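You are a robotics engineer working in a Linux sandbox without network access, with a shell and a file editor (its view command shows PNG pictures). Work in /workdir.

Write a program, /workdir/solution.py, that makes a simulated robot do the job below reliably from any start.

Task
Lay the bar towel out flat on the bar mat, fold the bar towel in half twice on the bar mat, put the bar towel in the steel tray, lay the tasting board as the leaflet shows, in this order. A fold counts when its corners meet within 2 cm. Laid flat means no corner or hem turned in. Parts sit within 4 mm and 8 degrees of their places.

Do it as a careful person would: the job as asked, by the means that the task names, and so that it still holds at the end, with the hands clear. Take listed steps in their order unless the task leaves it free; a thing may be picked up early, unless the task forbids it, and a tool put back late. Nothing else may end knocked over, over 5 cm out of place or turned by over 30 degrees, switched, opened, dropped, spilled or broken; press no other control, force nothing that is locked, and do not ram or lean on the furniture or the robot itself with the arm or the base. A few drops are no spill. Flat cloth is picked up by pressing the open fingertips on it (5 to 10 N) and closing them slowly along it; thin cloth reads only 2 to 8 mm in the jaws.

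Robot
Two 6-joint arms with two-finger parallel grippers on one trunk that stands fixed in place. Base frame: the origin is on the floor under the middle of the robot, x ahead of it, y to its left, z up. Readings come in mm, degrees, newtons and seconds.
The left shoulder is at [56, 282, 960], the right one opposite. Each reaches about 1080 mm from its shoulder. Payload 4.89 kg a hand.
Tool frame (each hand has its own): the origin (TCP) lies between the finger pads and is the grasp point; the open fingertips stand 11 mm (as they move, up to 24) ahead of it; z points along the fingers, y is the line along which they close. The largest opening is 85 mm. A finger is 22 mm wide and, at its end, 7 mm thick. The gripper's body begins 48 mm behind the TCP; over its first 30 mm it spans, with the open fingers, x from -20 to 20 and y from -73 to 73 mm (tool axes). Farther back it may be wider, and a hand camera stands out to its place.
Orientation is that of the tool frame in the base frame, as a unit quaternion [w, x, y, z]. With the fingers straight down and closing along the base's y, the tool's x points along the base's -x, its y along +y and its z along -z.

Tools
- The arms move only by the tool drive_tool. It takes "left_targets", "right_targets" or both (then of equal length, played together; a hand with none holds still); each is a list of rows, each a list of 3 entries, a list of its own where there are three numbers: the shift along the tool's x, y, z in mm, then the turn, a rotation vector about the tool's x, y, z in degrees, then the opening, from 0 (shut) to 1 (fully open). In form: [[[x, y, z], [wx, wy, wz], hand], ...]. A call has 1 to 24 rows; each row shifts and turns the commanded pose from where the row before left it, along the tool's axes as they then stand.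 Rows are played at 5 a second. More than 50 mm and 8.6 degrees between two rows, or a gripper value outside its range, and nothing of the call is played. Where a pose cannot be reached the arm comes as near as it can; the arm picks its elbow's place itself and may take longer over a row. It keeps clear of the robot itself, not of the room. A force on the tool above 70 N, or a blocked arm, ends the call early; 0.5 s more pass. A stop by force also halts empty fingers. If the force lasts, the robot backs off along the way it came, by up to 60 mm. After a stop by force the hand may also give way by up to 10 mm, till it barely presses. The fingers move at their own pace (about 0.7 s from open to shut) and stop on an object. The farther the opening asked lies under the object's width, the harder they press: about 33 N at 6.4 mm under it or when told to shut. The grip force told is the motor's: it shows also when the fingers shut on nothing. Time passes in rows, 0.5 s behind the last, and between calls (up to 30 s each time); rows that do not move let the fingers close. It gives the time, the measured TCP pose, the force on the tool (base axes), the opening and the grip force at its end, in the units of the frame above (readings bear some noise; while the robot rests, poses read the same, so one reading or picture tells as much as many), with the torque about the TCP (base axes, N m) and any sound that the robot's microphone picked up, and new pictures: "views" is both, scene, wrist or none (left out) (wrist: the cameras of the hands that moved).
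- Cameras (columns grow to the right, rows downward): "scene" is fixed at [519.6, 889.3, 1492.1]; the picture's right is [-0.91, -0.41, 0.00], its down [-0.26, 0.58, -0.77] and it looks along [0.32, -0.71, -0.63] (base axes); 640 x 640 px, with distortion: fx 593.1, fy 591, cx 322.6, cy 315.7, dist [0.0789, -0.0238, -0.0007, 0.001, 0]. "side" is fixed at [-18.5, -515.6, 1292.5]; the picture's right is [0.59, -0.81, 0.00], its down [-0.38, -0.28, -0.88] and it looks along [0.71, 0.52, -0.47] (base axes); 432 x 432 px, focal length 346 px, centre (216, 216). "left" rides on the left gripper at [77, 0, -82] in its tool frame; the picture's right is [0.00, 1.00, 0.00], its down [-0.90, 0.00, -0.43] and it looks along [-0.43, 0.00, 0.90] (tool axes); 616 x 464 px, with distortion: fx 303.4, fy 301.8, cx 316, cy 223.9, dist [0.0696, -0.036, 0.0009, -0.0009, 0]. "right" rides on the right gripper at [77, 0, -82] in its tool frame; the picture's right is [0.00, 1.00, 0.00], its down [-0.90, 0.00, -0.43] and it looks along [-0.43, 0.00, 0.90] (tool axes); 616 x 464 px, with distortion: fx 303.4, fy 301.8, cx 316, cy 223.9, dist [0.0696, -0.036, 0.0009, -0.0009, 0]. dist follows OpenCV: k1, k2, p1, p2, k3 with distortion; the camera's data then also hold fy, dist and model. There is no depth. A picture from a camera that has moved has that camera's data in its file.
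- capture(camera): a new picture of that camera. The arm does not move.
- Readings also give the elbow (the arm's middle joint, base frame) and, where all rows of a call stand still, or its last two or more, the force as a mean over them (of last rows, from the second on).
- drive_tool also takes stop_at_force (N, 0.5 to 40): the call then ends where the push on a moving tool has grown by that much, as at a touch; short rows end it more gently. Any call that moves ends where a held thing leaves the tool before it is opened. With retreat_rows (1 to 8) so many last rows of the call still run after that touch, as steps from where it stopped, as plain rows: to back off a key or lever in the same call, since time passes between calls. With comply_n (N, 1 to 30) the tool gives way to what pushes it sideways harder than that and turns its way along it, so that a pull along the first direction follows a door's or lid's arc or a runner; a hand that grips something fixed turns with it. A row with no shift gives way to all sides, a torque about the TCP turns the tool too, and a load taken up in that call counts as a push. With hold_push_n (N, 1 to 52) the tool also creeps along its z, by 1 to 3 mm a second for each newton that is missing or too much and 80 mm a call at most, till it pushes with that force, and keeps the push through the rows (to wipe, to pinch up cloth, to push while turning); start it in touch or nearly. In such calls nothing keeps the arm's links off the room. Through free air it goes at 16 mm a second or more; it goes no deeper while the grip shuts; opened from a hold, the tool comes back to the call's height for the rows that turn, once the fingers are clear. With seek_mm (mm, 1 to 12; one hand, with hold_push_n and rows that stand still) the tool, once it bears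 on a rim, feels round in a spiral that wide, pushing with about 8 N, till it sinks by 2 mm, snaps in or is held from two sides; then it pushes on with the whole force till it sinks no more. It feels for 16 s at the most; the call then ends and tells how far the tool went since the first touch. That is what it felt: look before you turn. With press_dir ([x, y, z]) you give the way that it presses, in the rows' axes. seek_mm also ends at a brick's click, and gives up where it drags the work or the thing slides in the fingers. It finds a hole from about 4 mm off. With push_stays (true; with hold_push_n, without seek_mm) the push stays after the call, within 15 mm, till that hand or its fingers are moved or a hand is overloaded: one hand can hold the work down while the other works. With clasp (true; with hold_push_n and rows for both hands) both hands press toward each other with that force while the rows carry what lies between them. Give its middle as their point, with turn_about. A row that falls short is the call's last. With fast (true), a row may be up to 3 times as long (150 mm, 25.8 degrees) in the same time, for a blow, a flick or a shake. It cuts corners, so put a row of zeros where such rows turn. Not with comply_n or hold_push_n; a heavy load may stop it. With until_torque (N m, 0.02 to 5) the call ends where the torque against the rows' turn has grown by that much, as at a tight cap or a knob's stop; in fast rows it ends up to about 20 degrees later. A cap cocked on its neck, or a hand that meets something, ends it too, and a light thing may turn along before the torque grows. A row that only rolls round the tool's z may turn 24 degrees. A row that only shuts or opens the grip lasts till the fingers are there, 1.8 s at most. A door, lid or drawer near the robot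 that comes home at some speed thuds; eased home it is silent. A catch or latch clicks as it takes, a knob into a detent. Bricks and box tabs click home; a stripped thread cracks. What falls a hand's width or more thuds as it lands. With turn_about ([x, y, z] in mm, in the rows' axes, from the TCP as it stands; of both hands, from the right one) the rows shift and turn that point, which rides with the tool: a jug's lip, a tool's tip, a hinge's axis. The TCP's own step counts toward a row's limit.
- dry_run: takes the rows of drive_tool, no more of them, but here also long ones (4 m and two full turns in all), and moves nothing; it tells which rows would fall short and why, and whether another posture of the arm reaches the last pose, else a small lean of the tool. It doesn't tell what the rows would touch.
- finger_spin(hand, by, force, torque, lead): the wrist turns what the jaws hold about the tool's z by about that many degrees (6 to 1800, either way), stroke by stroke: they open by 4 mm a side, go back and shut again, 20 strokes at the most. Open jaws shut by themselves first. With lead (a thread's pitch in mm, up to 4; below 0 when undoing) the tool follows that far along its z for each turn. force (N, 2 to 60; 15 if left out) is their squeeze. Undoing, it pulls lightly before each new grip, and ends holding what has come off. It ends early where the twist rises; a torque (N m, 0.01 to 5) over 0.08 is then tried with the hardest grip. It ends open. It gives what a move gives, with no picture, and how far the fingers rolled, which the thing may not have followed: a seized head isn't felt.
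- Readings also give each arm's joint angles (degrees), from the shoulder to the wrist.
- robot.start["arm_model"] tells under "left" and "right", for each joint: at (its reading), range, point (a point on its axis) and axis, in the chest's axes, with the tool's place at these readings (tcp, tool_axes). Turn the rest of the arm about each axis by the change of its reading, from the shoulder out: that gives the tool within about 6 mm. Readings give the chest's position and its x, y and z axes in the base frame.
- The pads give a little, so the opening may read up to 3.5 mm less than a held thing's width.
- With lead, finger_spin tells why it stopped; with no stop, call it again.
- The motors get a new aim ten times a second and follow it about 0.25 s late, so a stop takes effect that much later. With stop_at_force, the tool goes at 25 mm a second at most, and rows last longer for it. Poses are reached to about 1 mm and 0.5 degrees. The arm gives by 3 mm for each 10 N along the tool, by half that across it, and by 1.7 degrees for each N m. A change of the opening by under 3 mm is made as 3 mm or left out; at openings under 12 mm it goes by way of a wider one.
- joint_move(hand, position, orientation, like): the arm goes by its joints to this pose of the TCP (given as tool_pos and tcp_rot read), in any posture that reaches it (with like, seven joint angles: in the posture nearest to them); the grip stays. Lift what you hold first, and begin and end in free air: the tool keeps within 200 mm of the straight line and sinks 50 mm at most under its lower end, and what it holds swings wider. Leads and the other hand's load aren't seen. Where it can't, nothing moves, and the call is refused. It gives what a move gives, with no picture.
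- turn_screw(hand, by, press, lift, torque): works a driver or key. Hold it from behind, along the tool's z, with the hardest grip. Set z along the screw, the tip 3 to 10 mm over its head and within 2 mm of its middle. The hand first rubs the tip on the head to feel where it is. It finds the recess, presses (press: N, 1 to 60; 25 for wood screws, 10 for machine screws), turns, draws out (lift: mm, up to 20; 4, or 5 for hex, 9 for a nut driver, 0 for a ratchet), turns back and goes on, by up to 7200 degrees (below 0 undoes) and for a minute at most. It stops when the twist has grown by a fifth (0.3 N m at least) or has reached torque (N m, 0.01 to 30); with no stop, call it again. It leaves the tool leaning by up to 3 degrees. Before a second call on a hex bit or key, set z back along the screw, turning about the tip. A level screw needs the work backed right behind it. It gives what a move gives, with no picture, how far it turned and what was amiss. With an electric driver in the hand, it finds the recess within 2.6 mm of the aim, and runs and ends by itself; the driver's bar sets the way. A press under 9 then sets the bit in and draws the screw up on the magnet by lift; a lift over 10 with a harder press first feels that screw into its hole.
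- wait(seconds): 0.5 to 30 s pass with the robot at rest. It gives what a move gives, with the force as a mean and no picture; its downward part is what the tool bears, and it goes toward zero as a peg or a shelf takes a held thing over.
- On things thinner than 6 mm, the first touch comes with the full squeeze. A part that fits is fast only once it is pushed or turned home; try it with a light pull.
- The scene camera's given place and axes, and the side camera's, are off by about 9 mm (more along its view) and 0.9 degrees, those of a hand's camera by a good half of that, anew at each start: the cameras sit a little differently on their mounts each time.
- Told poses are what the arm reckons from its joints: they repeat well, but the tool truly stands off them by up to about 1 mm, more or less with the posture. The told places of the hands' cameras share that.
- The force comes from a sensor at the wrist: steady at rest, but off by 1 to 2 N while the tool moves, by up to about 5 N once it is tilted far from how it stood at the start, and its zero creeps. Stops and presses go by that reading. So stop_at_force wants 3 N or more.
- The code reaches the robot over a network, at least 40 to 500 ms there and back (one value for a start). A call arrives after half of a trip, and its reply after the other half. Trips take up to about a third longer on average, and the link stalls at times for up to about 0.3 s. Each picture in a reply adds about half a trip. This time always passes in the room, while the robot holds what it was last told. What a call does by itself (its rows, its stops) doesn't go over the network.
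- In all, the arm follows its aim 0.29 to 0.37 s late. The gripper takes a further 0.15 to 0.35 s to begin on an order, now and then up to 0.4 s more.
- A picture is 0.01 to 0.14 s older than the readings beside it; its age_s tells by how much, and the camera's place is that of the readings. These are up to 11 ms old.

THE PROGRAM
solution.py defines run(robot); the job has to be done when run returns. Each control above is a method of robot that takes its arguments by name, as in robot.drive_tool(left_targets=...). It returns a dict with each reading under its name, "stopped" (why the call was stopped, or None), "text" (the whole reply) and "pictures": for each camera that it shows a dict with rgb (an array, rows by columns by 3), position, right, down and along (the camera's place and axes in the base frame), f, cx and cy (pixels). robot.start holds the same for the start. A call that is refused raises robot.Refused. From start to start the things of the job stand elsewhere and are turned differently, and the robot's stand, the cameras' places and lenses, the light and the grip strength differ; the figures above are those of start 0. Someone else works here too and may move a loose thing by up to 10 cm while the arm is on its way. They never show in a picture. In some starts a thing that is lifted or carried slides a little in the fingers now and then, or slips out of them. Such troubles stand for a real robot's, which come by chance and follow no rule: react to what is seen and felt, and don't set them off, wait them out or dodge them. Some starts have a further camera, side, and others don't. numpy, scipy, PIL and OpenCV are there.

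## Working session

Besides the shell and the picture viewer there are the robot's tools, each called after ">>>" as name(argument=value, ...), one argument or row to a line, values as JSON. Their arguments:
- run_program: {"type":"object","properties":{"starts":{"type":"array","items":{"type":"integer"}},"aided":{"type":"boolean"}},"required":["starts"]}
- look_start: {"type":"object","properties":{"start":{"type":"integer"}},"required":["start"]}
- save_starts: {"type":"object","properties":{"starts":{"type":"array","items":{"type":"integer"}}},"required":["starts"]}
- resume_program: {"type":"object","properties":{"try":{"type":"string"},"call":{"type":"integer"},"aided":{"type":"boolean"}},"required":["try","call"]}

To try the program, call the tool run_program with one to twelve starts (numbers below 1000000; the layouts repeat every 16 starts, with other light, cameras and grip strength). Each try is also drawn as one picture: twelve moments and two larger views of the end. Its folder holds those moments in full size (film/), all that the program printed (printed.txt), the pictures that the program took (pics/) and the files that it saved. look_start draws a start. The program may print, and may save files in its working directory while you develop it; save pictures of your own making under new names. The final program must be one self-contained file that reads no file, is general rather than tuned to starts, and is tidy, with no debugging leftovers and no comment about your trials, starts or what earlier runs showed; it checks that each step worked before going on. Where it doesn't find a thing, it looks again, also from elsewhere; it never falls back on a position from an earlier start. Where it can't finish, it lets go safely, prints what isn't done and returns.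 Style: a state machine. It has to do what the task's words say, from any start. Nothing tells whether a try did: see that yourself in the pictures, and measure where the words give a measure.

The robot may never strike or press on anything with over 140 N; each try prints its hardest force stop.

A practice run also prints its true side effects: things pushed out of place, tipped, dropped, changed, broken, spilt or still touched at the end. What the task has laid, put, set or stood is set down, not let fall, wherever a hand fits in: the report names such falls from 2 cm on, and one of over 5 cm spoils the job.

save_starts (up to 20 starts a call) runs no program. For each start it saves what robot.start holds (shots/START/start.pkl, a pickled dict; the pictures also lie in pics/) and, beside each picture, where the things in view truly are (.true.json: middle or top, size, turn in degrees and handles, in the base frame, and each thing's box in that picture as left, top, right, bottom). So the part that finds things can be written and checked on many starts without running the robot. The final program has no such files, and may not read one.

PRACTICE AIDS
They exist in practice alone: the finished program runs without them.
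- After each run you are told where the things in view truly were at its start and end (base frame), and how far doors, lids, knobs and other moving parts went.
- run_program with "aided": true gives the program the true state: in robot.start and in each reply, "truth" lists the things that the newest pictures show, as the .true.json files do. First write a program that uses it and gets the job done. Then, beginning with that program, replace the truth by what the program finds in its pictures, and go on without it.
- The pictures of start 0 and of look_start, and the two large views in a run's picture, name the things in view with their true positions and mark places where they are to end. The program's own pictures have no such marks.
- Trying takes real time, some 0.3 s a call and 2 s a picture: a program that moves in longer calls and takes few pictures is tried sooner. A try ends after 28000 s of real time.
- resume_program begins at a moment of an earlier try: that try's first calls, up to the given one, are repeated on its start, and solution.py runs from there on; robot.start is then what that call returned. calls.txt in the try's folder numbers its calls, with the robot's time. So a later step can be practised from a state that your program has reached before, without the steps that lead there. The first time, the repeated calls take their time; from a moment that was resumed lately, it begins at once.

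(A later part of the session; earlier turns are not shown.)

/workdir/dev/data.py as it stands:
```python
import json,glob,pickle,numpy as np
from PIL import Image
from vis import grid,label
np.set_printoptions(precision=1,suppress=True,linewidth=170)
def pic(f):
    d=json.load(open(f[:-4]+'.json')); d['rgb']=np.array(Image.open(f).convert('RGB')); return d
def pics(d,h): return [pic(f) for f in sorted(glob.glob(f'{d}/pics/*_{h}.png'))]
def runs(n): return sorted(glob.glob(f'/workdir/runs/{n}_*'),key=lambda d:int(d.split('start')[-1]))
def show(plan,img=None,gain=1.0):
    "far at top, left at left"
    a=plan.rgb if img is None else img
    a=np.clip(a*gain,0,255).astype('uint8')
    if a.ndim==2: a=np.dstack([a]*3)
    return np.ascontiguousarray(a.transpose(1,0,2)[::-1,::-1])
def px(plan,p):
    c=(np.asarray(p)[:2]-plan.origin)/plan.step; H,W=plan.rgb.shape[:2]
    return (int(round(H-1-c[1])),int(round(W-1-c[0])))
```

```bash
cd /workdir; cat src/j_board.py; cat src/z_dev.py; cat solution.py | tail -60; cat dev/bdata.py
```

```text
# ---------------------------------------------------------------- laying the tasting board

SURE = 0.5              # the least score of a thing that is taken as seen
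CLEAR = 95.0            # carried this high, a part passes over all glasses


@dataclass(frozen=True, eq=False)
class Kind:
    name: str
    edges: np.ndarray
    width: float        # between the jaws
    height: float
    grip: float         # the fingertips' height over its foot
    row: float          # its seats: how far ahead of the board's middle they are,
    floor: float        # how high their floors
    rim: float          # and their rims lie over the table,
    yaw: float          # and how the hand is turned there
    round: bool


GLASSES = Kind("taster glass", GLASS, GLASS_WIDTH, GLASS_HEIGHT, 36, WELL_ROW, BOARD_HEIGHT - WELL_DEPTH, BOARD_HEIGHT,
               70, True)
BLOCKS = Kind("name block", BLOCK, BLOCK_SIZE[1], BLOCK_SIZE[2], 15, SLOT_ROW, BOARD_HEIGHT, BOARD_HEIGHT + SLOT_RIM,
              0, False)


@dataclass
class Part:
    kind: Kind
    colour: str
    place: np.ndarray   # x, y and heading
    z: float

    def distance(self, points):
        """How far the points are from it."""
        local = Box(self.place[:2], self.place[2], np.zeros(2)).local(points)
        if self.kind.round:
            aside = np.linalg.norm(local, axis=1) - self.kind.width / 2
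        else:
            aside = np.linalg.norm(np.maximum(np.abs(local) - BLOCK_SIZE[:2] / 2, 0), axis=1)
        return np.hypot(np.maximum(aside, 0), np.maximum(points[:, 2] - self.z - self.kind.height, 0))


def hand_balls(gap):
    """Balls that cover the fingers and the camera, from the fingertips along the tool's axes, and their radii."""
    balls = [(x, side * (gap / 2 + out), -back, radius) for x in (-6, 6) for side in (1, -1)
             for out, back, radius in ((3.5, 6, 5), (6, 20, 8), (11, 36, 11), (19, 54, 13), (27, 76, 14))]
    return np.array(balls + [(85, y, -112, 22) for y in (-8, 8)], float)


class Laying:
    """The left hand at work on the tasting board."""

    def __init__(self, arms, mat):
        self.arms, self.mat = arms, mat
        self.table = mat.z - MAT_THICKNESS
        self.board = None

    def move(self, *waypoints, **options):
        return self.arms.move({"left": list(waypoints)}, **options)

    def look(self, point, up, lean, yaw=0.0):
        """A view with the open hand that high over a point of the table."""
        tip = vec(point, self.table + up)
        axes = self.arms.leaning("left", tip, yaw, lean)
        return self.arms.look({"left": (tip, hand_axes(yaw, lean) if axes is None else axes)})[0]

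    def find_board(self):
        """Find the board beside the mat and fit its seats from close by."""
        area = Box(self.mat.world((-40, self.mat.size[1] / 2 + 190)), self.mat.angle, vec(320, 380))
        for ahead, aside in ((-120, -30), (-40, 110), (-160, 110), (-40, -140)):
            view = self.look(area.world((ahead, aside)), 290, 12)
            place, score = Matcher([view], BOARD, "beige").search(area, self.table, 8, np.arange(-60, 61, 6))
            view = self.look(place[:2] + (-10, 0), 150, 0)
            place, score = Matcher([view], SEATS, "bright").settle(place, self.table, (6, 6, 3))
            note('board', place, score)
            if score > SURE:
                self.board = Box(place[:2], place[2], BOARD_SIZE)
                return
        raise Trouble("the tasting board was not found")

    def read_leaflet(self):
        """The colours in the board's columns, once two views agree on them."""
        read = []
        for ahead, aside, up in ((140, -60, 210), (140, -150, 210), (140, 40, 210), (140, -240, 230), (70, -100, 260),
                                 (140, 130, 230), (70, -200, 260), (70, 0, 260)):
            order = order_on_leaflet(self.look(self.board.world((ahead, aside)), up, 25))
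            if order and order in read:
                return order
            read.append(order)
        raise Trouble("the leaflet could not be read")

    def find_parts(self, kind, colours):
        """The loose parts of a kind and of these colours, as many as can be seen."""
        area = Box(self.board.world((110, 0)), self.board.angle, vec(440, 640))
        angles = [0] if kind.round else np.arange(-90, 90, 15)
        parts = {}
        for spots in (((50, -70), (50, 100)), ((130, -190), (130, 0)), ((130, 200), (-40, 200)), ((-60, -190), (-60, 0))):
            views = [self.look(self.board.world(spot), 215, 18) for spot in spots]
            for colour in set(colours) - set(parts):
                place, score = Matcher(views, kind.edges, colour).search(area, self.table, 4, angles)
                note('found', kind.name, colour, place, round(score, 2))
                if score > SURE:
                    parts[colour] = Part(kind, colour, vec(place[:2], wrap(place[2], 180)), self.table)
            if len(parts) == len(colours):
                break
        return [parts[colour] for colour in colours if colour in parts]

    def grasp(self, part, others):
        """The fingertips' place and the hand's axes that take a part with the most room, and that room."""
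        kind = part.kind
        tip = vec(part.place[:2], part.z + kind.grip - tip_retreat(kind.width))
        balls = hand_balls(kind.width + 16)
        choices = []
        for yaw in range(-90, 91, 15) if kind.round else [part.place[2]]:
            axes = self.arms.leaning("left", tip + (0, 0, CLEAR + 10), yaw)
            if axes is not None:
                points = tip + balls[:, :3] @ axes.T
                room = min([(other.distance(points) - balls[:, 3]).min() for other in others] + [10])
                choices.append((room - abs(yaw) / 30 - 10 * length(axes[:2, 2]), room, axes))
        return (tip, *max(choices, key=lambda choice: choice[0])[:0:-1]) if choices else (tip, None, -math.inf)

    def take(self, part, others):
        """Look at a part from close by and pick it up. Gives its origin and axes in the hand, or None."""
        arms, kind = self.arms, part.kind
        for _ in range(3):
            tip, axes, _ = self.grasp(part, others)
            if axes is None:
                return None
            back = unit(axes[:, 0] * (1, 1, 0))
            view = arms.look({"left": (vec(tip[:2], self.table + CLEAR) + 25 * back, axes)})[0]
            place, score = Matcher([view], kind.edges, part.colour).settle(part.place, part.z, (8, 8, 0 if kind.round else 10))
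            note('close', part.colour, place, round(score, 2))
            shift, part.place = length((place - part.place)[:2]), place
            if score < SURE:
                return None
            if shift < 6:
                break
        tip, axes, _ = self.grasp(part, others)
        self.move(To(vec(tip[:2], self.table + CLEAR), axes, kind.width + 16), To(rows=2))
        reached = self.move(To(tip, step=10), To(), stop_at_force=8)
        if reached:
            self.move(To(gap=kind.width - 12, rows=4), To(rows=3))
        note('gripped', reached)
        if not reached or abs(arms.opening("left") - kind.width + 1) > 5:
            self.move(To(gap=kind.width + 16), To(rows=3), To(vec(arms.tip("left")[:2], self.table + CLEAR + 20), step=20))
            return None
        axes = arms.axes("left")
        origin = axes.T @ (vec(part.place[:2], part.z) - arms.tip("left")) * (1, 0, 1)
        return origin, axes.T @ turn((0, 0, 1), heading(axes[:, 1]) - 90)

    def over(self, grip, foot, yaw, **pace):
        """The waypoint at which a part in this grip stands upright with its foot at a point."""
        axes = turn((0, 0, 1), yaw) @ grip[1].T
        return To(foot - axes @ grip[0], axes, **pace)

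    def grip_seen(self, view, part, grip):
        """How the part truly sits in the hand, and the score of that."""
        tip, axes = self.arms.tip("left"), self.arms.axes("left")

        def poses_of(changes):
            tilts = Rotation.from_rotvec(changes[:, 3:] * (0, 1, 0), degrees=True).as_matrix()
            return tip + (changes[:, :3] + tilts @ grip[0]) @ axes.T, axes @ tilts @ grip[1]

        matcher = Matcher([view], part.kind.edges, part.colour)
        change, score = matcher.refine(poses_of, np.zeros(4), (6, 3, 10, 10), costs=(0, 0, 0.012, 0.012))
        origin, turned = (values[0] for values in poses_of(change[None]))
        note('in hand', change.round(1).tolist(), round(score, 2))
        return (axes.T @ (origin - tip), axes.T @ turned), score

    def seat_of(self, kind, column):
        return vec(self.board.world((kind.row, COLUMNS[column])), self.table + kind.floor)

    def seat_seen(self, view, kind, column):
        """Where a view shows the seat, by the board's edges next to it; or None if the board has moved away."""
        place, score = Matcher([view], SEATS, "bright").settle(vec(self.board.middle, self.board.angle), self.table, (5, 5, 2))
        near = np.linalg.norm(SEATS[:, 0, :2] - (kind.row, COLUMNS[column]), axis=1) < 55
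        local, score2 = Matcher([view], SEATS[near], "bright").settle(place, self.table, (1.5, 1.5, 0))
        note('seat', place.round(1).tolist(), round(score, 2), local.round(1).tolist(), round(score2, 2))
        if score < 0.35:
            return None
        self.board = Box(local[:2], local[2], BOARD_SIZE)
        return self.seat_of(kind, column)

    def put(self, part, grip, column):
        """Carry the held part to its seat and set it in. True unless it left the hand on the way."""
        arms, kind = self.arms, part.kind
        yaw, lead = self.board.angle + kind.yaw, vec(0, 0, kind.rim - kind.floor)
        seat = self.seat_of(kind, column)
        carried = self.move(To(by=(0, 0, CLEAR), step=20), self.over(grip, vec(seat[:2], self.table + CLEAR), yaw, step=30),
                            self.over(grip, seat + lead + (0, 0, 22), yaw, step=20), To(rows=2), look=True)
        snapshot('hover')
        if not carried or not arms.holds("left"):
            return False
        view = arms.view("left")
        seat = self.seat_seen(view, kind, column)
        if seat is None:
            raise Trouble('board moved')
        grip, score = self.grip_seen(view, part, grip)
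        yaw = self.board.angle + kind.yaw
        self.move(self.over(grip, seat + lead + (0, 0, 4), yaw, step=10), To(rows=2))
        snapshot('rim')
        self.move(self.over(grip, seat - (0, 0, 4), yaw, step=2.5), stop_at_force=4)
        high = (arms.tip("left") + arms.axes("left") @ grip[0] - seat)[2]
        note('down', round(high, 1), arms.force("left"))
        if high > lead[2] - 3:
            self.move(To(rows=10), hold_push_n=8, seek_mm=4, press_dir=(-arms.axes("left")[2]).tolist())
            note('sought', round((arms.tip("left") + arms.axes("left") @ grip[0] - seat)[2], 1), arms.force("left"))
        self.move(To(gap=kind.width + 7), To(rows=4), To(by=(0, 0, 25), step=10), To(by=(0, 0, 50)))
        snapshot('put')
        return True

    def lay(self, kind, order, seated):
        todo = list(order)
        for _ in range(10):
            if not todo:
                return
            parts = self.find_parts(kind, todo)
            if not parts:
                raise Trouble(f"a {kind.name} was not found")
            part = max(parts, key=lambda part: min(self.grasp(part, [p for p in parts + seated if p is not part])[2], 3))
            grip = self.take(part, [p for p in parts + seated if p is not part])
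            column = order.index(part.colour)
            if grip and self.put(part, grip, column):
                todo.remove(part.colour)
                seat = self.seat_of(kind, column)
                seated.append(Part(kind, part.colour, vec(seat[:2], self.board.angle), seat[2]))
            elif grip:
                note('SLIP')
                self.move(To(gap=WIDEST), To(rows=3), To(vec(self.arms.tip("left")[:2], self.table + 200)))
def note(*a): pass
def snapshot(t): pass
def remedy(w,t): return False
import sys
sys.path.insert(0,'/workdir/dev')
from harness import *
def run(robot):
    spy=begin(robot); arms=Arms(spy)
    mat=survey(arms)
    pickle.dump((mat,arms.mounts,arms.balance),open('cal.pkl','wb'))
    w=Laying(arms,mat); cur=[None]; take=w.take
    def tr(n):
        o=spy.truth.get(n); return o and (o['centre'],o['yaw'],o['tilt'])
    def take2(part,others):
        cur[0]=f'{part.colour} {part.kind.name}'; log('TAKE',cur[0],tr(cur[0])); g=take(part,others); log('   true',tr(cur[0])); return g
    w.take=take2
    def sn(t):
        if t!='hover': spy.capture(camera='left')
        log('  ',t,tr(cur[0]),'tip',arms.tip('left').round(1).tolist())
    main.snapshot=sn
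    try:
        arms.move({'right':To(over_mat(mat,-200,-330,300),hand_axes(mat.angle))})
        w.find_board(); order=w.read_leaflet(); seated=[]
        w.lay(GLASSES,order,seated); w.lay(BLOCKS,order,seated)
        w.look(w.board.world((-40,0)),200,5)
    except Trouble as e: log('TROUBLE',e)
    log('END',spy.t,time.time()-T0)
import sys,os,pickle,glob
sys.path.insert(0,'/workdir/dev')
from main import *
from data import *
def load009(s):
    d=f'/workdir/runs/009_start{s}'
    L,R=pics(d,'left'),pics(d,'right')
    f=d+'/cal.pkl'
    if not os.path.exists(f):
        P=[('left',p) for p in L[1:6]]+[('right',p) for p in R[1:6]]
        mounts,mat,mis=calibrate(P,Box(vec(800,-10),0,vec(370,430),744),True)
        bal={h:colour_balance(View(p,mounts[h]),mat) for h,p in (('left',L[5]),('right',R[5]))}
        pickle.dump((mat,mounts,bal),open(f,'wb')); print(s,mat,mis)
    mat,mounts,bal=pickle.load(open(f,'rb'))
    T={}
    for t in pickle.load(open(d+'/truth.pkl','rb')):
        for o in t: T[o['name']]=o
    return [View(p,mounts['left'],bal['left']) for p in L],mat,T
import re,ast
def tip_of(p):
    A=np.array([p['right'],p['down'],p['along']]); C=np.array([[0,1,0],[-0.9,0,-0.43],[-0.43,0,0.9]]); C/=np.linalg.norm(C,axis=1)[:,None]
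    R=A.T@C; return vec(p['position'])+R@vec(-77,0,82+24),R
def events(run):
    out=[]
    for d in runs(run):
        mat,mo,bal=pickle.load(open(d+'/cal.pkl','rb'))
        P=[(f,json.load(open(f[:-4]+'.json'))) for f in sorted(glob.glob(d+'/pics/*_left.png'))]
        tips=np.array([tip_of(p)[0] for _,p in P])
        for l in open(d+'/log.txt'):
            if l.startswith('TAKE'): name=' '.join(l.split()[1:4])
            m=re.match(r'\s+(hover|rim|put) (\(.*\)) tip (.*)',l)
            if m:
                tip=vec(ast.literal_eval(m[3])); k=np.linalg.norm(tips-tip,axis=1).argmin()
                if length(tips[k]-tip)<3: out.append(dict(start=int(d.split('start')[-1]),name=name,what=m[1],true=ast.literal_eval(m[2]),tip=tip,axes=tip_of(P[k][1])[1],f=P[k][0],k=k,mo=mo['left'],bal=bal['left'],table=mat.z-4,d=d))
    return out
def view_of(e,k=0):
    f=sorted(glob.glob(e['d']+'/pics/*_left.png'))[e['k']+k]
    return View(pic(f),e['mo'],e['bal'])
def overlay(v,items,Z=2,gain=1.3):
    im=cv2.resize(np.clip(v.rgb*gain,0,255).astype('uint8'),None,fx=Z,fy=Z,interpolation=cv2.INTER_CUBIC)
    for edges,o,A,col in items:
        P=o+edges[:,0]@A.T; s=v.position-P
        sh=((edges[:,2]@A.T*s).sum(1)>0)&((edges[:,3]@A.T*s).sum(1)<=0)
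        for p in (v.project(P[sh])+.5)*Z-.5: cv2.circle(im,tuple(p.round().astype(int)),1,col,-1)
    return im
def views_run(run,s):
    d=f'/workdir/runs/{run}_start{s}'; mat,mo,bal=pickle.load(open(d+'/cal.pkl','rb'))
    return [View(pic(f),mo['left'],bal['left']) for f in sorted(glob.glob(d+'/pics/*_left.png'))],mat
```

```bash
cd /workdir; cat src/d_towel_sight.py src/e_survey.py src/f_towel_work.py
```

```text
# ---------------------------------------------------------------- seeing the towel

TOWEL_SIZE = vec(337, 256)


@dataclass
class Corner:
    """A point of the towel's outline at which it turns outward."""
    point: np.ndarray       # where the two sides meet
    tip: np.ndarray         # the nearest point of the cloth
    sides: tuple            # the directions of the two sides, away from it
    index: int              # its place on the outline
    clean: float            # from 0 to 1: how much it looks like a bare, square corner of one layer


class Towel:
    """The towel seen from above: the green that all views agree on."""

    def __init__(self, views, middle, reach, z):
        plans = [Plan(view, middle, reach, z) for view in views]
        self.plan = plans[0]
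        greens = [plan.rgb[..., 1] - (plan.rgb[..., 0] + plan.rgb[..., 2]) / 2 for plan in plans]
        agreed, seen = np.ones(self.plan.seen.shape, bool), np.zeros(self.plan.seen.shape, bool)
        for plan, green in zip(plans, greens):
            surely = opened(greenness(blur(plan.rgb, 1.5)) > 0.55, 4)
            level = blur(green * surely, 5) / np.maximum(blur(surely, 5), 1e-3)
            near = cv2.dilate(surely.astype(np.uint8), disc(8)) > 0
            agreed &= (near & (blur(green, 0.7) > 0.45 * level) & (greenness(blur(plan.rgb, 0.7)) > 0.1)) | surely | ~plan.seen
            seen |= plan.seen
        outline = self.plan.outline(opened(agreed & seen, 1))
        self.found = outline is not None and cv2.contourArea(outline.astype(np.float32)) > 3000
        if not self.found:
            return
        self.mask = cv2.fillPoly(np.zeros(seen.shape, np.uint8), [(outline - self.plan.origin).round().astype(int)], 1)
        self.area = float(self.mask.sum())
        self.middle = self.plan.points[self.mask > 0].mean(0)
        self.whole = not (cv2.dilate(np.pad(self.mask, 1), disc(2)) > 0)[~np.pad(seen, 1)].any()
        self.depth = cv2.distanceTransform(self.mask, cv2.DIST_L2, 5)
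        slopes = [np.hypot(*np.gradient(blur(np.log(plan.rgb[..., 1] + 8), 2))) * plan.seen for plan in plans]
        self.creases = np.max(slopes, 0) * (self.depth > 6)
        self.outline = self.resampled(outline)
        self.corners = self.find_corners()

    @staticmethod
    def resampled(outline):
        """The outline, smoothed, with a point every millimetre."""
        ring = gaussian_filter1d(outline, 1.2, axis=0, mode="wrap")
        ring = np.vstack([ring, ring[:1]])
        run = vec(0, np.cumsum(np.linalg.norm(np.diff(ring, axis=0), axis=1)))
        return np.column_stack([np.interp(np.arange(run[-1]), run, ring[:, axis]) for axis in (0, 1)])

    def find_corners(self):
        ring = self.outline
        before, after = ring - np.roll(ring, 24, 0), np.roll(ring, -24, 0) - ring
        bend = wrap(np.degrees(np.arctan2(after[:, 1], after[:, 0]) - np.arctan2(before[:, 1], before[:, 0])))
        bend = gaussian_filter1d(bend, 2, mode="wrap")
        peaks = (bend > 38) & (bend >= np.max([np.roll(bend, k) for k in range(-22, 23)], 0))
        return [self.corner_at(i) for i in np.flatnonzero(peaks)]

    def corner_at(self, index):
        lines, crooked = [], 0.0
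        for way in (1, -1):
            side = self.outline.take(index + way * np.arange(16, 60), 0, mode="wrap")
            direction = np.linalg.svd(side - side.mean(0))[2][0]
            direction *= np.sign(direction @ (side[-1] - side[0]))
            lines.append((side.mean(0), direction))
            crooked = max(crooked, float(np.std((side - side.mean(0)) @ left_of(direction))))
        (a, u), (b, v) = lines
        angle = (heading(v) - heading(u)) % 360
        tip = point = self.outline[index]
        if 45 < angle < 135:
            meeting = a + u * np.linalg.solve(np.column_stack([u, -v]), b - a)[0]
            if length(meeting - tip) < 25:
                point = meeting
                tip = self.outline[np.linalg.norm(self.outline - point, axis=1).argmin()]
        near = (np.linalg.norm(self.plan.points - tip, axis=2) < 55) & (self.depth > 6)
        creased = np.percentile(self.creases[near], 95) if near.any() else 1.0
        flaws = vec((angle - 90) / 18, crooked / 1.5, length(point - tip) / 9, creased / 0.022)
        return Corner(point, tip, (u, v), index, float(np.exp(-flaws @ flaws / 2)))

    def edge_end(self, corner, way):
        """Where the straight edge ends that leaves a corner counter-clockwise (way 1) or clockwise (-1)."""
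        run = self.outline.take(corner.index + way * np.arange(10, TOWEL_SIZE[0] + 30, dtype=int), 0, mode="wrap")
        run = run - corner.point
        count = 30
        while count < len(run) and np.abs(run[10:count] @ left_of(unit(run[count]))).max() < 4 + count / 40:
            count += 1
        end = corner.point + run[count - 1]
        other = min(self.corners, key=lambda other: length(other.tip - end))
        if other is not corner and length(other.tip - end) < 30:
            return other.point, other.clean
        return corner.point + run[max(count - 30, 0)], 0.0

    def inside(self, points):
        """How far within the outline the points lie."""
        return self.plan.at(self.depth, points)


# ---------------------------------------------------------------- the survey

def over_mat(mat, ahead, left, up):
    return vec(mat.world((ahead, left)), mat.z + up)


def survey(arms):
    """Find the mat, feel its height and set both hand cameras right by its edges."""
    height = arms.shoulder["left"][2]
    mat = None
    for ahead, aside, lean in ((700, 140, 0), (620, 140, 15), (650, 330, 5)):
        views = arms.look({hand: (vec(ahead, SIDE[hand] * aside, height + 140), hand_axes(0, lean)) for hand in HANDS})
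        mat = mat_from_pair(views)
        if mat:
            break
    else:
        raise Trouble("the bar mat was not found")

    pictures = [(hand, view.picture) for hand, view in zip(HANDS, views)]
    for ahead, aside, up, yaw, lean in ((-110, 150, 230, 0, 20), (-20, 150, 240, 70, 0), (-20, 150, 220, -70, 0)):
        views = arms.look({hand: (over_mat(mat, ahead, SIDE[hand] * aside, up), hand_axes(mat.angle + yaw, lean))
                           for hand in HANDS})
        pictures += [(hand, view.picture) for hand, view in zip(HANDS, views)]
    arms.mounts, mat, misfit = calibrate(pictures, mat, touched=False)
    if misfit > 1.0:
        raise Trouble("the pictures of the bar mat do not agree")
    arms.balance = {hand: colour_balance(View(picture, arms.mounts[hand]), mat) for hand, picture in pictures[:2]}

    spots = {hand: over_mat(mat, -90, SIDE[hand] * 110, 0) for hand in HANDS}
    arms.move({hand: [To(spots[hand] + (0, 0, 110), hand_axes(mat.angle), 0), To(spots[hand] + (0, 0, 14))]
               for hand in HANDS})
    for _ in range(4):
        arms.move({hand: To(rows=8) for hand in HANDS}, hold_push_n=5)
        if all(arms.force(hand)[2] > 3.5 for hand in HANDS):
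            mat.z = min(arms.tip(hand)[2] for hand in HANDS)
            arms.mounts, mat, _ = calibrate(pictures, mat, touched=True)
            break
    arms.move({hand: To(by=(0, 0, 120)) for hand in HANDS})
    return mat


def mat_from_pair(views):
    """The mat, with its height from the shift between two views; or None."""
    z = views[0].position[2] - 450
    mats = [find_mat(view, z) for view in views]
    if not all(mats):
        return None
    base = (views[0].position - views[1].position)[:2]
    scale = 1 / (1 - (mats[0].middle - mats[1].middle) @ base / (base @ base))
    middle = np.mean([view.position[:2] + (mat.middle - view.position[:2]) * scale
                      for view, mat in zip(views, mats)], 0)
    if np.abs(mats[0].size / mats[1].size - 1).max() > 0.12 or not 0.6 < scale < 1.5:
        return None
    return Box(middle, (mats[0].angle + mats[1].angle) / 2, (mats[0].size + mats[1].size) / 2 * scale,
               views[0].position[2] - 450 * scale)


# ---------------------------------------------------------------- cloth in two hands

PAR = dict(brush=16, over=0, phi=22, inset=24, gap1=27, in1=40, pleat=12, inf=40, upf=5, adv=0, ret=5, oh=24, upl=6, tiltf=72, D=40, ins=44, ts=(6, 9), fs=6)
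ROOM = 12.0             # the least room between the two arms


@dataclass
class Stance:
    """Both hands side by side, closing along the heading `angle`.

    `up` is the fingertips' height over the mat. The hands lean apart by `splay` and point ahead by `tilt`.
    Their cameras are on the outer sides, unless they are turned inward by a `flip` of 180.
    """
    middle: np.ndarray
    angle: float
    span: float
    up: float = 0.0
    splay: tuple = (4.0, 4.0)
    tilt: float = 0.0
    flip: tuple = (0, 0)

    def but(self, ahead=0.0, **changes):
        changed = replace(self, **changes)
        return replace(changed, middle=changed.middle + ahead * toward(changed.angle))

    def blend(self, other, share):
        return Stance(*(np.add(np.multiply(a, 1 - share), np.multiply(b, share))
                        for a, b in zip(vars(self).values(), vars(other).values())))


class Hands:
    """Both hands at work on cloth."""

    def __init__(self, arms, mat):
        self.arms, self.mat = arms, mat
        self.flip = (0, 0)

    def poses(self, stance):
        line = toward(stance.angle + 90)
        return {hand: (vec(stance.middle + SIDE[hand] * line * stance.span / 2, self.mat.z + stance.up),
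                       turn(vec(-line, 0), stance.tilt)
                       @ hand_axes(stance.angle + SIDE[hand] * (flip - 90), lean, stance.angle - SIDE[hand] * 90))
                for hand, lean, flip in zip(HANDS, stance.splay, stance.flip)}

    def fits(self, stance):
        poses = self.poses(stance)
        yaws = (stance.angle + SIDE[hand] * (flip - 90) for hand, flip in zip(HANDS, stance.flip))
        rolls = (yaw + wrap(self.arms.roll(hand, *poses[hand]) - yaw) for hand, yaw in zip(HANDS, yaws))
        return max(map(abs, rolls)) < 170 and self.arms.clearance(poses) > ROOM

    def eased(self, stance, rise=0):
        """The stance with the least further lean at which it fits, or None.

        With a `rise` it keeps its tilt and also fits that much higher.
        """
        changes = itertools.product((0, 6, 12, 18, 24, -10, -16, -22, -30), repeat=2)
        changes = itertools.product(changes, (0,) if rise else (0, 10, 20, 30, 40, 50, -10, -20))
        for splay, tilt in sorted(changes, key=lambda change: length(vec(change[0], 0.8 * change[1]))):
            tried = stance.but(splay=tuple(np.add(stance.splay, splay)), tilt=stance.tilt + tilt)
            if self.fits(tried) and (not rise or self.fits(tried.but(up=tried.up + rise))):
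                return tried
        return None

    def at(self, stance, **pace):
        return {hand: To(tip, axes, **pace) for hand, (tip, axes) in self.poses(stance).items()}

    def near(self, stance, **pace):
        return self.at(self.eased(stance) or stance, **pace)

    def both(self, *stations, hands=HANDS, **options):
        """Move both hands through stations, each one waypoint for both or one for each."""
        return self.arms.move({hand: [station if isinstance(station, To) else station[hand] for station in stations]
                               for hand in hands}, **options)

    def one(self, hand, *stations, **options):
        return self.both(*stations, hands=[hand], **options)

    def carry(self, *stations):
        """True if the hands arrive and both still hold cloth."""
        return self.both(*stations) and all(self.arms.holds(hand) for hand in HANDS)

    def rise(self, hands=HANDS):
        for _ in range(2):
            if self.arms.move({hand: [To(by=(0, 0, 20), rows=2), To(by=(0, 0, 80))] for hand in hands}):
                return

    def clamp(self, hands=HANDS, lift=2):
        """Ease off the mat and shut the grips by stages, so that they follow the cloth as it gives. True if all hold."""
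        arms = self.arms
        arms.move({hand: [To(by=(0, 0, lift)), To(gap=7), To(gap=3.5), To(gap=0), To(rows=2)] for hand in hands})
        for _ in range(3):
            weak = [hand for hand in hands if arms.reply[hand + "_grip_force"] < 18 or arms.opening(hand) > 7]
            note('grip', *[arms.reply[hand + "_grip_force"] for hand in hands])
            if not weak:
                break
            arms.move({hand: [To(by=(0, 0, lift), gap=3.5), To(rows=2), To(gap=0), To(rows=2)] for hand in weak})
        return all(arms.holds(hand) for hand in hands)

    def pinch(self, stance, gap):
        """Press the open fingertips on the cloth and pinch up a pleat in each hand. True if both have one."""
        self.flip = stance.flip
        if not self.both(self.at(stance.but(up=80), gap=gap), To(), self.at(stance.but(up=6), step=25)):
            return False
        self.both(To(rows=3), To(gap=14, rows=5), hold_push_n=6)
        return self.clamp()

    def let_go(self, hands=HANDS):
        arms = self.arms
        arms.move({hand: [To(gap=22, by=(0, 0, 2), rows=2), To(rows=3), To(by=-35 * arms.axes(hand)[:, 2], rows=4),
                          To(by=(0, 0, 70))] for hand in hands})

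    def put_down(self):
        """After a slip: lower whatever the hands still hold to the mat, and let go."""
        arms, mat = self.arms, self.mat
        holding = [hand for hand in HANDS if arms.holds(hand)]
        if len(holding) == 2:
            span = min(length(arms.tip("left") - arms.tip("right")), 300)
            self.both(self.near(Stance(mat.world((-50, 0)), mat.angle, span, 10, flip=self.flip), step=30))
        elif holding:
            hand, other = holding[0], OTHER[holding[0]]
            arms.move({other: [To(by=(0, 0, 60)), To(over_mat(mat, -160, SIDE[other] * 330, 330), hand_axes(mat.angle))]})
            up = max(arms.tip(hand)[2] - mat.z, 120)
            arms.move({hand: [To(over_mat(mat, -30, -SIDE[hand] * 40, up), hand_axes(mat.angle)),
                              To(over_mat(mat, -30, SIDE[hand] * 130, 10), step=30)]})
        self.let_go(holding or HANDS)

    def see(self):
        """The towel on and around the mat, from both hands held high."""
        views = self.arms.look({hand: (over_mat(self.mat, -80, SIDE[hand] * 140, 370), hand_axes(self.mat.angle))
                                for hand in HANDS})
        return Towel(views, self.mat.middle, (300, 520), self.mat.z + 1)

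    def see_closely(self, hand, middle):
        """The towel around a place, from two sides with one hand."""
        views = []
        for aside in (60, -60):
            tip = vec(middle + (-130, aside), self.mat.z + 230)
            views += self.arms.look({hand: (tip, self.arms.leaning(hand, tip, least=12))})
        return Towel(views, middle, 260, self.mat.z)
```

```bash
cd /workdir; cat src/g_flatten.py src/h_fold.py
```

```text
# ---------------------------------------------------------------- laying the towel flat

PINCH_GAP = 43.0        # the fingers' opening as they come down on cloth
PINCH_DEPTH = 30.0      # a pinch lies this far within the edge that it lifts
PINCH_INSET = 13.0      # and this far within the side
DRAW = 70.0


def lies_flat(towel):
    """Whether the outline is the towel's full rectangle, with every corner there and no fold within."""
    box, share = fit_box(towel.outline)
    gaps = [np.linalg.norm(towel.outline - corner, axis=1).min() for corner in box.corners()]
    note('flat?', round(share, 2), np.round(gaps), box.size, round(float(box.outside(towel.outline).min()), 1),
         round(float(np.percentile(towel.creases[towel.depth > 6], 99.8)), 3))
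    return (share > 0.8 and max(gaps) < 8.5 and box.outside(towel.outline).min() > -8
            and (np.abs(np.sort(box.size) - np.sort(TOWEL_SIZE)) < 8).all())


def fullness(span):
    """Near one if a span is that of one of the towel's sides."""
    return math.exp(-(np.abs(TOWEL_SIZE - span).min() / 14) ** 2)


def edges_to_lift(towel, longest):
    """Pairs of points by which to lift the towel, the most promising first.

    Best are bare corners at the ends of a full edge. Without any, the two ends of the `longest` line bring some out.
    """
    ring = towel.outline[::5]
    a, b = np.unravel_index(np.linalg.norm(ring[:, None] - ring, axis=2).argmax(), (len(ring),) * 2)
    edges = [(longest, ring[a], ring[b])]
    for corner, way in itertools.product(towel.corners, (1, -1)):
        trust = (corner.clean + 0.01) ** 0.5
        end, clean = towel.edge_end(corner, way)
        span = length(end - corner.point)
        if span > 140 and clean <= corner.clean:
            whole = fullness(span) * (0.25 + clean ** 0.5)
            edges.append((trust * (0.4 + span / TOWEL_SIZE[0] + whole), corner.point, end))
        for other in towel.corners:
            line = other.tip - corner.point
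            if 130 < length(line) < 330 and unit(line) @ corner.sides[way < 0] > 0.85 and length(other.tip - end) > 30:
                edges.append((trust * (0.3 + 0.6 * length(line) / TOWEL_SIZE[0]), corner.point, other.tip))
    return sorted(edges, key=lambda edge: -edge[0])


def pinch_place(towel, nominal, along, inward):
    """The place nearest to the nominal one at which both open fingertips bear on the cloth."""
    shifts = np.array(sorted(itertools.product(range(0, 90, 2), range(-60, 62, 2)), key=length))
    places = nominal + shifts @ np.array([along, inward])
    fingers = [towel.inside(places + a * along + b * inward * (PINCH_GAP / 2 + 2)) for a in (-4, 8) for b in (-1, 1)]
    return places[(np.min(fingers, 0) > 2).argmax()]


class Flattening(Hands):
    def stance_on(self, a, b, inward):
        """A stance with a hand at each of two points, if possible with the cloth behind it; or None."""
        ahead = heading(-inward)
        for angle in (ahead, wrap(ahead + 180)):
            flips = [(0, 0)] if abs(angle) < 60 else [(0, 180) if angle > 0 else (180, 0), (0, 0)]
            for flip in flips if abs(angle) < 110 else ():
                stance = self.eased(Stance((a + b) / 2, angle, length(b - a), flip=flip), 110)
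                if stance and self.eased(stance.but(middle=self.mat.middle, angle=self.mat.angle, up=40)):
                    return stance
        return None

    def fetch(self, towel, tries):
        """Lift the towel near a corner with one hand and draw it out across the mat."""
        arms, mat = self.arms, self.mat
        hand = "left" if mat.local(towel.middle)[1] > 0 else "right"
        side = SIDE[hand]
        arms.move({OTHER[hand]: To(over_mat(mat, -200, -side * 330, 330), hand_axes(mat.angle))})
        towel = self.see_closely(hand, towel.middle)
        if not towel.found:
            return
        tips = [corner.tip for corner in sorted(towel.corners, key=lambda corner: -corner.clean)] + [towel.middle]
        tip = tips[tries % len(tips)]
        yaw = heading(tip - arms.shoulder[hand][:2])
        along = toward(yaw) * math.copysign(1, toward(yaw) @ (towel.middle - tip))
        place = pinch_place(towel, tip + along * PINCH_INSET, along, left_of(along))
        axes = arms.leaning(hand, vec(place, mat.z + 90), yaw)
        if axes is None or not arms.move({hand: [To(vec(place, mat.z + 90), axes, PINCH_GAP), To()]}):
            return
        arms.move({hand: To(vec(place, mat.z + 8), step=25)})
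        arms.move({hand: [To(rows=6), To(gap=14, rows=5)]}, hold_push_n=7)
        if not self.clamp([hand]):
            note('MISS fetch')
            return self.let_go([hand])
        high = over_mat(mat, -40, -side * 130, 410)
        if not arms.move({hand: [To(by=(0, 0, 150), step=30),
                                 To(over_mat(mat, 0, side * 170, 350), hand_axes(mat.angle, 15)),
                                 To(high, hand_axes(mat.angle, 30, mat.angle - side * 40)), To(rows=3),
                                 To(over_mat(mat, -20, side * 50, 150), hand_axes(mat.angle), step=28),
                                 To(over_mat(mat, -20, side * 165, 8), step=28)]}):
            note('LOST fetch')
            return self.put_down()
        self.let_go([hand])

    def spread(self, towel, a, b):
        """Lift the towel by the edge between two points, stretch it and draw it over the mat.

        Gives the way that it was drawn (1 is away from the robot), 0 if it slipped, None if the edge is out of reach.
        """
        arms, mat = self.arms, self.mat
        along = unit(b - a)
        inward = left_of(along) * math.copysign(1, left_of(along) @ (towel.middle - a))
        a, b = (pinch_place(towel, end + sign * along * PAR['inset'] + inward * PINCH_DEPTH, sign * along, inward)
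                for end, sign in ((a, 1), (b, -1)))
        stance = length(b - a) > 105 and self.stance_on(a, b, inward)
        if not stance:
            return None
        way = -1 if toward(stance.angle) @ inward > 0 else 1
        note('pair', a, b, way)
        if not self.pinch(stance, PINCH_GAP):
            note('MISS')
            self.let_go()
            return 0
        lifted = stance.but(up=110, span=stance.span - 4)
        hanging = Stance(mat.world((-way * 50 - 20, -15)), mat.angle, lifted.span, 310, flip=stance.flip)
        if not self.carry(self.at(lifted, step=30), *(self.near(lifted.blend(hanging, k / 3)) for k in (1, 2, 3))):
            note('LOST lift')
            self.put_down()
            return 0
        self.both({hand: To(by=vec(mat.axes[1] * SIDE[hand] * (390 - lifted.span) / 2, 0), step=2.5) for hand in HANDS},
                  stop_at_force=3)
        span = length(arms.tip("left") - arms.tip("right")) - 6
        note('taut', stance.span, span + 6)
        depth = TOWEL_SIZE[0] if span < 265 else TOWEL_SIZE[1]
        ahead = way * min(depth / 2 + 25, mat.size[0] / 2 - 5) - max(0, 290 - depth)
        end = Stance(mat.world((ahead - way * PINCH_DEPTH, -20 if span < 320 else -10)), mat.angle, span,
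                     flip=stance.flip)
        hang = depth - 2 * PINCH_DEPTH
        if not self.carry(self.near(end.but(-way * (hang + 60), up=hang + 45)), To(rows=3),
                          self.near(end.but(-way * (hang + 20), up=hang - 15), step=20),
                          self.near(end.but(-way * (hang / 2 + 30), up=hang / 2), step=25),
                          self.near(end.but(-way * 45, up=40), step=25),
                          self.near(end.but(way * 8, up=22), step=20), To(), self.near(end.but(up=6), rows=2)):
            note('LOST lay')
            self.put_down()
            return 0
        self.both(To(gap=30, by=vec(way * mat.axes[0] * 12, 0), rows=3), To(rows=3))
        self.rise()
        return way

    def smooth(self, towel, way):
        """If the towel is open but for its hem, press two bare corners and draw them the given way. True if done."""
        mat = self.mat
        a, b = (max(towel.corners, key=lambda corner: mat.local(corner.tip) @ (way, side)) for side in (0.8, -0.8))
        span = length(a.point - b.point)
        room = mat.size[0] / 2 - 8 - max(way * mat.local(corner.point)[0] for corner in (a, b))
        if min(a.clean, b.clean) < 0.01 or fullness(span) < 0.3 or towel.area < 0.75 * TOWEL_SIZE.prod() or room < 30:
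            return False
        start = Stance((a.point + b.point) / 2, wrap(heading(a.point - b.point) - 90), span - 24).but(-way * 4)
        far = self.eased(start.but(max(way, 0) * min(room, DRAW), up=60))
        if not far:
            return False
        start = start.but(splay=far.splay, tilt=far.tilt)
        self.stroke(start, start.but(way * min(room, DRAW), span=start.span + 10), force=6)
        return True

    def stroke(self, start, end, force):
        """Press the shut fingertips on the cloth and draw them from one stance to another."""
        shifts = {hand: self.poses(end)[hand][0] - tip for hand, (tip, _) in self.poses(start).items()}
        if self.both(self.at(start.but(up=60), gap=0), To(), self.at(start.but(up=start.up + 5), step=25)):
            self.both(To(rows=3), {hand: To(by=shifts[hand], step=8) for hand in HANDS}, To(), hold_push_n=force)
        self.rise()

    def flatten(self):
        """Work the towel until it lies flat on the mat; gives its rectangle."""
        way, best, stalls, fetches, longest = 0, 0.0, 0, 0, 0.38
        for _ in range(60):
            towel = self.see()
            snapshot(towel)
            if not towel.found:
                raise Trouble("the bar towel was not found")
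            if self.mat.outside(towel.outline).max() < 0 and lies_flat(towel):
                return fit_box(towel.outline)[0]
            if way and len(towel.corners) > 1 and self.smooth(towel, -way):
                way = 0
                continue
            if remedy(self, towel):
                way = 0
                continue
            stalls = 0 if towel.area > best + 4000 else stalls + 1
            best, way = max(best, towel.area), None
            nearly = towel.area > 0.75 * TOWEL_SIZE.prod()
            if self.mat.outside(towel.middle) < -40 and stalls < (12 if nearly else 6):
                edges = edges_to_lift(towel, longest)
                if nearly:
                    edges.sort(key=lambda edge: -edge[0] * (0.5 if self.is_near(towel, *edge[1:]) else 1))
                note('edges', *[round(e[0], 2) for e in edges[:4]], 'stalls', stalls)
                skip = sum(edge[0] > 0.6 * edges[0][0] for edge in edges[1:1 + (0, 0, 1, 0, 2, 1)[stalls % 6]])
                for score, a, b in edges[skip:] + edges[:skip]:
                    way = self.spread(towel, a, b)
                    if way is not None:
                        longest = 0.02 if score == longest else 0.25
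                        break
            if way is None:
                self.fetch(towel, fetches // 2)
                best, stalls, fetches, longest = 0.0, 0, fetches + 1, 0.38
        raise Trouble("the bar towel would not lie flat")

    def is_near(self, towel, a, b):
        """Whether the edge between two points is the one toward the robot."""
        return unit((a + b) / 2 - towel.middle) @ self.mat.axes[0] < -0.5


# ---------------------------------------------------------------- folding the towel

OVERHANG = 13.0         # so much of the doubled towel is laid over the table's edge, to be taken by its faces


def facing(box, angle):
    """The same box, with the side that is nearest to a heading as its first."""
    quarters = round(wrap(angle - box.angle) / 90)
    return Box(box.middle, wrap(box.angle + 90 * quarters), box.size[::-1] if quarters % 2 else box.size, box.z)


class Folding(Flattening):
    @cached_property
    def table_edge(self):
        """How far ahead of the mat's middle the table begins (below zero), felt with a fingertip."""
        arms, mat = self.arms, self.mat
        for back in (70, 140):
            start = over_mat(mat, -mat.size[0] / 2 - back, 60, 0)
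            arms.move({"left": [To(start + (0, 0, 90), hand_axes(mat.angle), 0), To(start + (0, 0, 10))],
                       "right": To(over_mat(mat, -200, -330, 300), hand_axes(mat.angle))})
            free = arms.move({"left": To(start - (0, 0, 16), step=5)}, stop_at_force=5)
            if free and not arms.move({"left": To(by=vec(mat.axes[0] * (back - 5), 0), step=4)}, stop_at_force=5):
                edge = mat.local(arms.tip("left"))[0] + FINGER_WIDTH / 2
                arms.move({"left": [To(by=vec(-mat.axes[0] * 15, 0)), To(by=(0, 0, 120))]})
                return edge
            self.rise(["left"])
        raise Trouble("the table's edge was not felt")

    def fold_first(self, box):
        """Lift the towel along its middle line, so that both halves hang, and lay it down doubled."""
        mat, edge = self.mat, self.table_edge
        box = facing(box, wrap(box.angle + (0 if box.size[0] > box.size[1] else 90) - 45, 180) + 45)
        stance = self.eased(Stance(box.middle, box.angle, box.size[1] - PAR['in1'], flip=(0, 180)), 170)
        if not stance or not self.pinch(stance, PAR['gap1']):
            self.let_go()
            return False
        hang = box.size[0] / 2 - PAR['pleat']
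        end = Stance(mat.world((edge - PAR['oh'] + box.size[1] / 2, -80)), mat.angle + 90, stance.span,
                     tilt=30, flip=stance.flip)
        lifted, start = stance.but(up=hang + 20), end.but(hang + 85, up=hang + 20, tilt=0)
        laid = self.carry(self.at(lifted, step=20), *(self.near(lifted.blend(start, k / 3), step=30) for k in (1, 2, 3)),
                          To(rows=3), self.near(end.but(hang + 70, up=hang - 5, tilt=5), step=12),
                          self.near(end.but(hang + 15, up=hang - 22, tilt=15), step=15),
                          self.near(end.but(hang / 2, up=hang / 2), step=15), self.near(end.but(up=14), step=15))
        self.let_go() if laid else self.put_down()
        return laid

    def take_faces(self, held):
        """Bring the lower fingers up under the overhanging end and shut the grips on it. True if both hold."""
        def lower_tip(ahead, up, gap, **pace):
            forward, upward = toward(held.tilt - 90), toward(held.tilt)
            shift = vec(ahead, up) + upward * gap / 2 + forward * tip_retreat(gap)
            return self.at(held.but(shift[0], up=held.up + shift[1]), gap=gap, **pace)

        self.flip, face = held.flip, -PAR['adv'] - 2
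        self.both(lower_tip(-50, 110, 64), lower_tip(face - 35, -42, 64), To(), lower_tip(face, -42, 64, step=12), To())
        snapshot(None)
        self.both(lower_tip(face, -26, 64, step=8), lower_tip(face - PAR['ret'], 0, 64, step=8), To())
        snapshot(None)
        self.both(lower_tip(0, 0, 64, step=6), To())
        snapshot(None)
        self.both(lower_tip(0, 0, 40, rows=3), lower_tip(0, 0, 14, rows=3), To(), lower_tip(0, 0, 7))
        ok = self.clamp(lift=0)
        snapshot(None)
        if ok:
            return True
        self.both(To(gap=50, by=(0, 0, 20), rows=3), To(rows=2), To(by=vec(-45 * self.mat.axes[0], 0), step=15), To(by=(0, 0, 150)))
        return False

    def fold_second(self, box):
        """Take both layers by their faces at the overhanging end, lay them on the far end and brush them down."""
        mat = self.mat
        box = Box(box.world((box.size[0] / 2 - TOWEL_SIZE[1] / 2, 0)), box.angle, vec(TOWEL_SIZE[1], box.size[1]))
        near = box.world((-box.size[0] / 2, 0))
        depth = self.table_edge + PAR['adv'] - mat.local(near)[0]
        note('depth', depth)
        held = Stance(near, box.angle, box.size[1] - PAR['inf'], PAR['upf'], (7, 7), PAR['tiltf']).but(depth)
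        if not self.take_faces(held):
            return False
        reach = box.size[0] / 2 - depth
        middle = held.but(reach, span=held.span - 2)
        arc = [middle.but(-reach * math.cos(a) + PAR['over'] * a / math.pi, up=8 + PAR['upl'] * a / math.pi + 0.85 * reach * math.sin(a),
                          tilt=np.interp(a, (0, math.pi / 2, math.pi), (held.tilt, 10, -PAR['phi'])))
               for a in np.radians(np.arange(22.5, 181, 22.5))]
        laid = self.carry(*(self.near(stance, step=15) for stance in arc), To())
        note('laid', self.arms.tip('left'))
        snapshot(None)
        end = arc[-1].but(tilt=0)
        self.both(To(gap=20, rows=2), To(rows=2), self.near(end.but(12, up=PAR['brush'] + 2), gap=30, rows=4),
                  self.near(end.but(55, up=PAR['brush']), step=10), To(by=(0, 0, 70)))
        return laid

    def lower_tip(self, stance, gap, **pace):
        """Waypoints that put the pads' ends of the lower, open fingers where the stance has the shut fingertips."""
        shift = toward(stance.tilt) * gap / 2 + toward(stance.tilt - 90) * tip_retreat(gap)
        return self.at(stance.but(shift[0], up=stance.up + shift[1]), gap=gap, **pace)

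    def gather_fold(self, fold):
        """Raise the middle of the fold with the right hand: its inner fingertip pins, the outer one pushes up a loop."""
        gap = PAR['D'] + 12
        start = fold.but(PAR['D'] - gap / 2, span=PAR['mid'], tilt=PAR['ts'][0], splay=(0, PAR['sp']))
        end = start.but((gap - 18) / 2, tilt=PAR['ts'][1])
        if not self.one("right", self.at(start.but(up=60), gap=gap), To(), self.at(start.but(up=9), step=25)):
            return False
        self.one("right", To(rows=4), To(axes=self.poses(end)["right"][1], gap=18, by=vec(end.middle - start.middle, 0), rows=6),
                 hold_push_n=PAR['fs'])
        return self.clamp(["right"]) and self.one("right", self.at(end.but(PAR['fwd'], up=PAR['lift']), step=12))

    def take_under(self, hand, held, slide):
        """Slide a lower finger under the raised fold, then outward along it, and shut that grip. True if it holds."""
        beside = held.but(span=held.span - 2 * slide)
        ready = beside.but(-PAR['deep'] - 25)
        ok = (self.one(hand, self.lower_tip(ready.but(-20, up=70), 80), self.lower_tip(ready, 80, step=20), To(),
                         self.lower_tip(beside, 80, step=10), self.lower_tip(held, 80, step=10), To()))
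        snapshot(None)
        return (ok and self.one(hand, self.lower_tip(held, 50, rows=3), self.lower_tip(held, 14, rows=4), To())
                and self.clamp([hand], lift=0))

    def take_fold(self, box):
        """Take all layers by their faces at the closed near end; gives the stance, or None."""
        fold = Stance(box.world((-box.size[0] / 2, 0)), box.angle, box.size[1] - PAR['ins'], splay=(7, 7))
        held = fold.but(PAR['deep'], up=9, tilt=PAR['tilt4'])
        self.flip = held.flip
        self.one("left", self.at(held.but(-110, up=120, span=held.span + 60)))
        if not (self.gather_fold(fold) and self.take_under("left", held, 0)):
            return None
        self.one("right", To(gap=28, rows=3), To(rows=2), To(by=(0, 0, 60), step=15))
        snapshot(None)
        self.both({"left": self.at(held.but(PAR['fwd2'], up=PAR['lift2']), step=10)["left"],
                   "right": self.at(held.but(-80, up=130, tilt=30, span=held.span + 30))["right"]})
        return held if self.take_under("right", held, PAR['slide']) else None

    def stow(self, box, tray):
        """Take the folded towel by its closed end and draw it over the far rim into the tray."""
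        held = self.take_fold(box)
        snapshot(None)
        if not held:
            self.let_go()
            return False
        floor, hang = tray.z - self.mat.z, box.size[0] - PAR['deep']
        end = Stance(tray.world((box.size[0] / 2 - hang + 6, 0)), tray.angle, held.span - 1, floor + 9, (10, 5), PAR['tilt5'])
        rim = end.but(tray.size[0] / 2 - tray.local(end.middle)[0], splay=(22, 4), tilt=50)
        laid = self.carry(self.at(held.but(20, up=45, span=end.span), step=12), self.at(held.but(65, up=hang + 50, tilt=45, span=end.span), step=15),
                          self.near(rim.but(45, up=floor + hang + 50), step=30), To(rows=2),
                          self.near(rim.but(40, up=floor + hang + 20), step=15),
                          self.near(rim.but(-5, up=floor + hang - 16), step=12),
                          self.near(end.but(28, up=floor + 28), step=15), self.near(end, step=10))
        snapshot(None)
        self.both(To(gap=26, rows=3), To(rows=3), To(by=vec(-tray.axes[0] * 25, 25), step=8))
        self.rise()
        return laid
```

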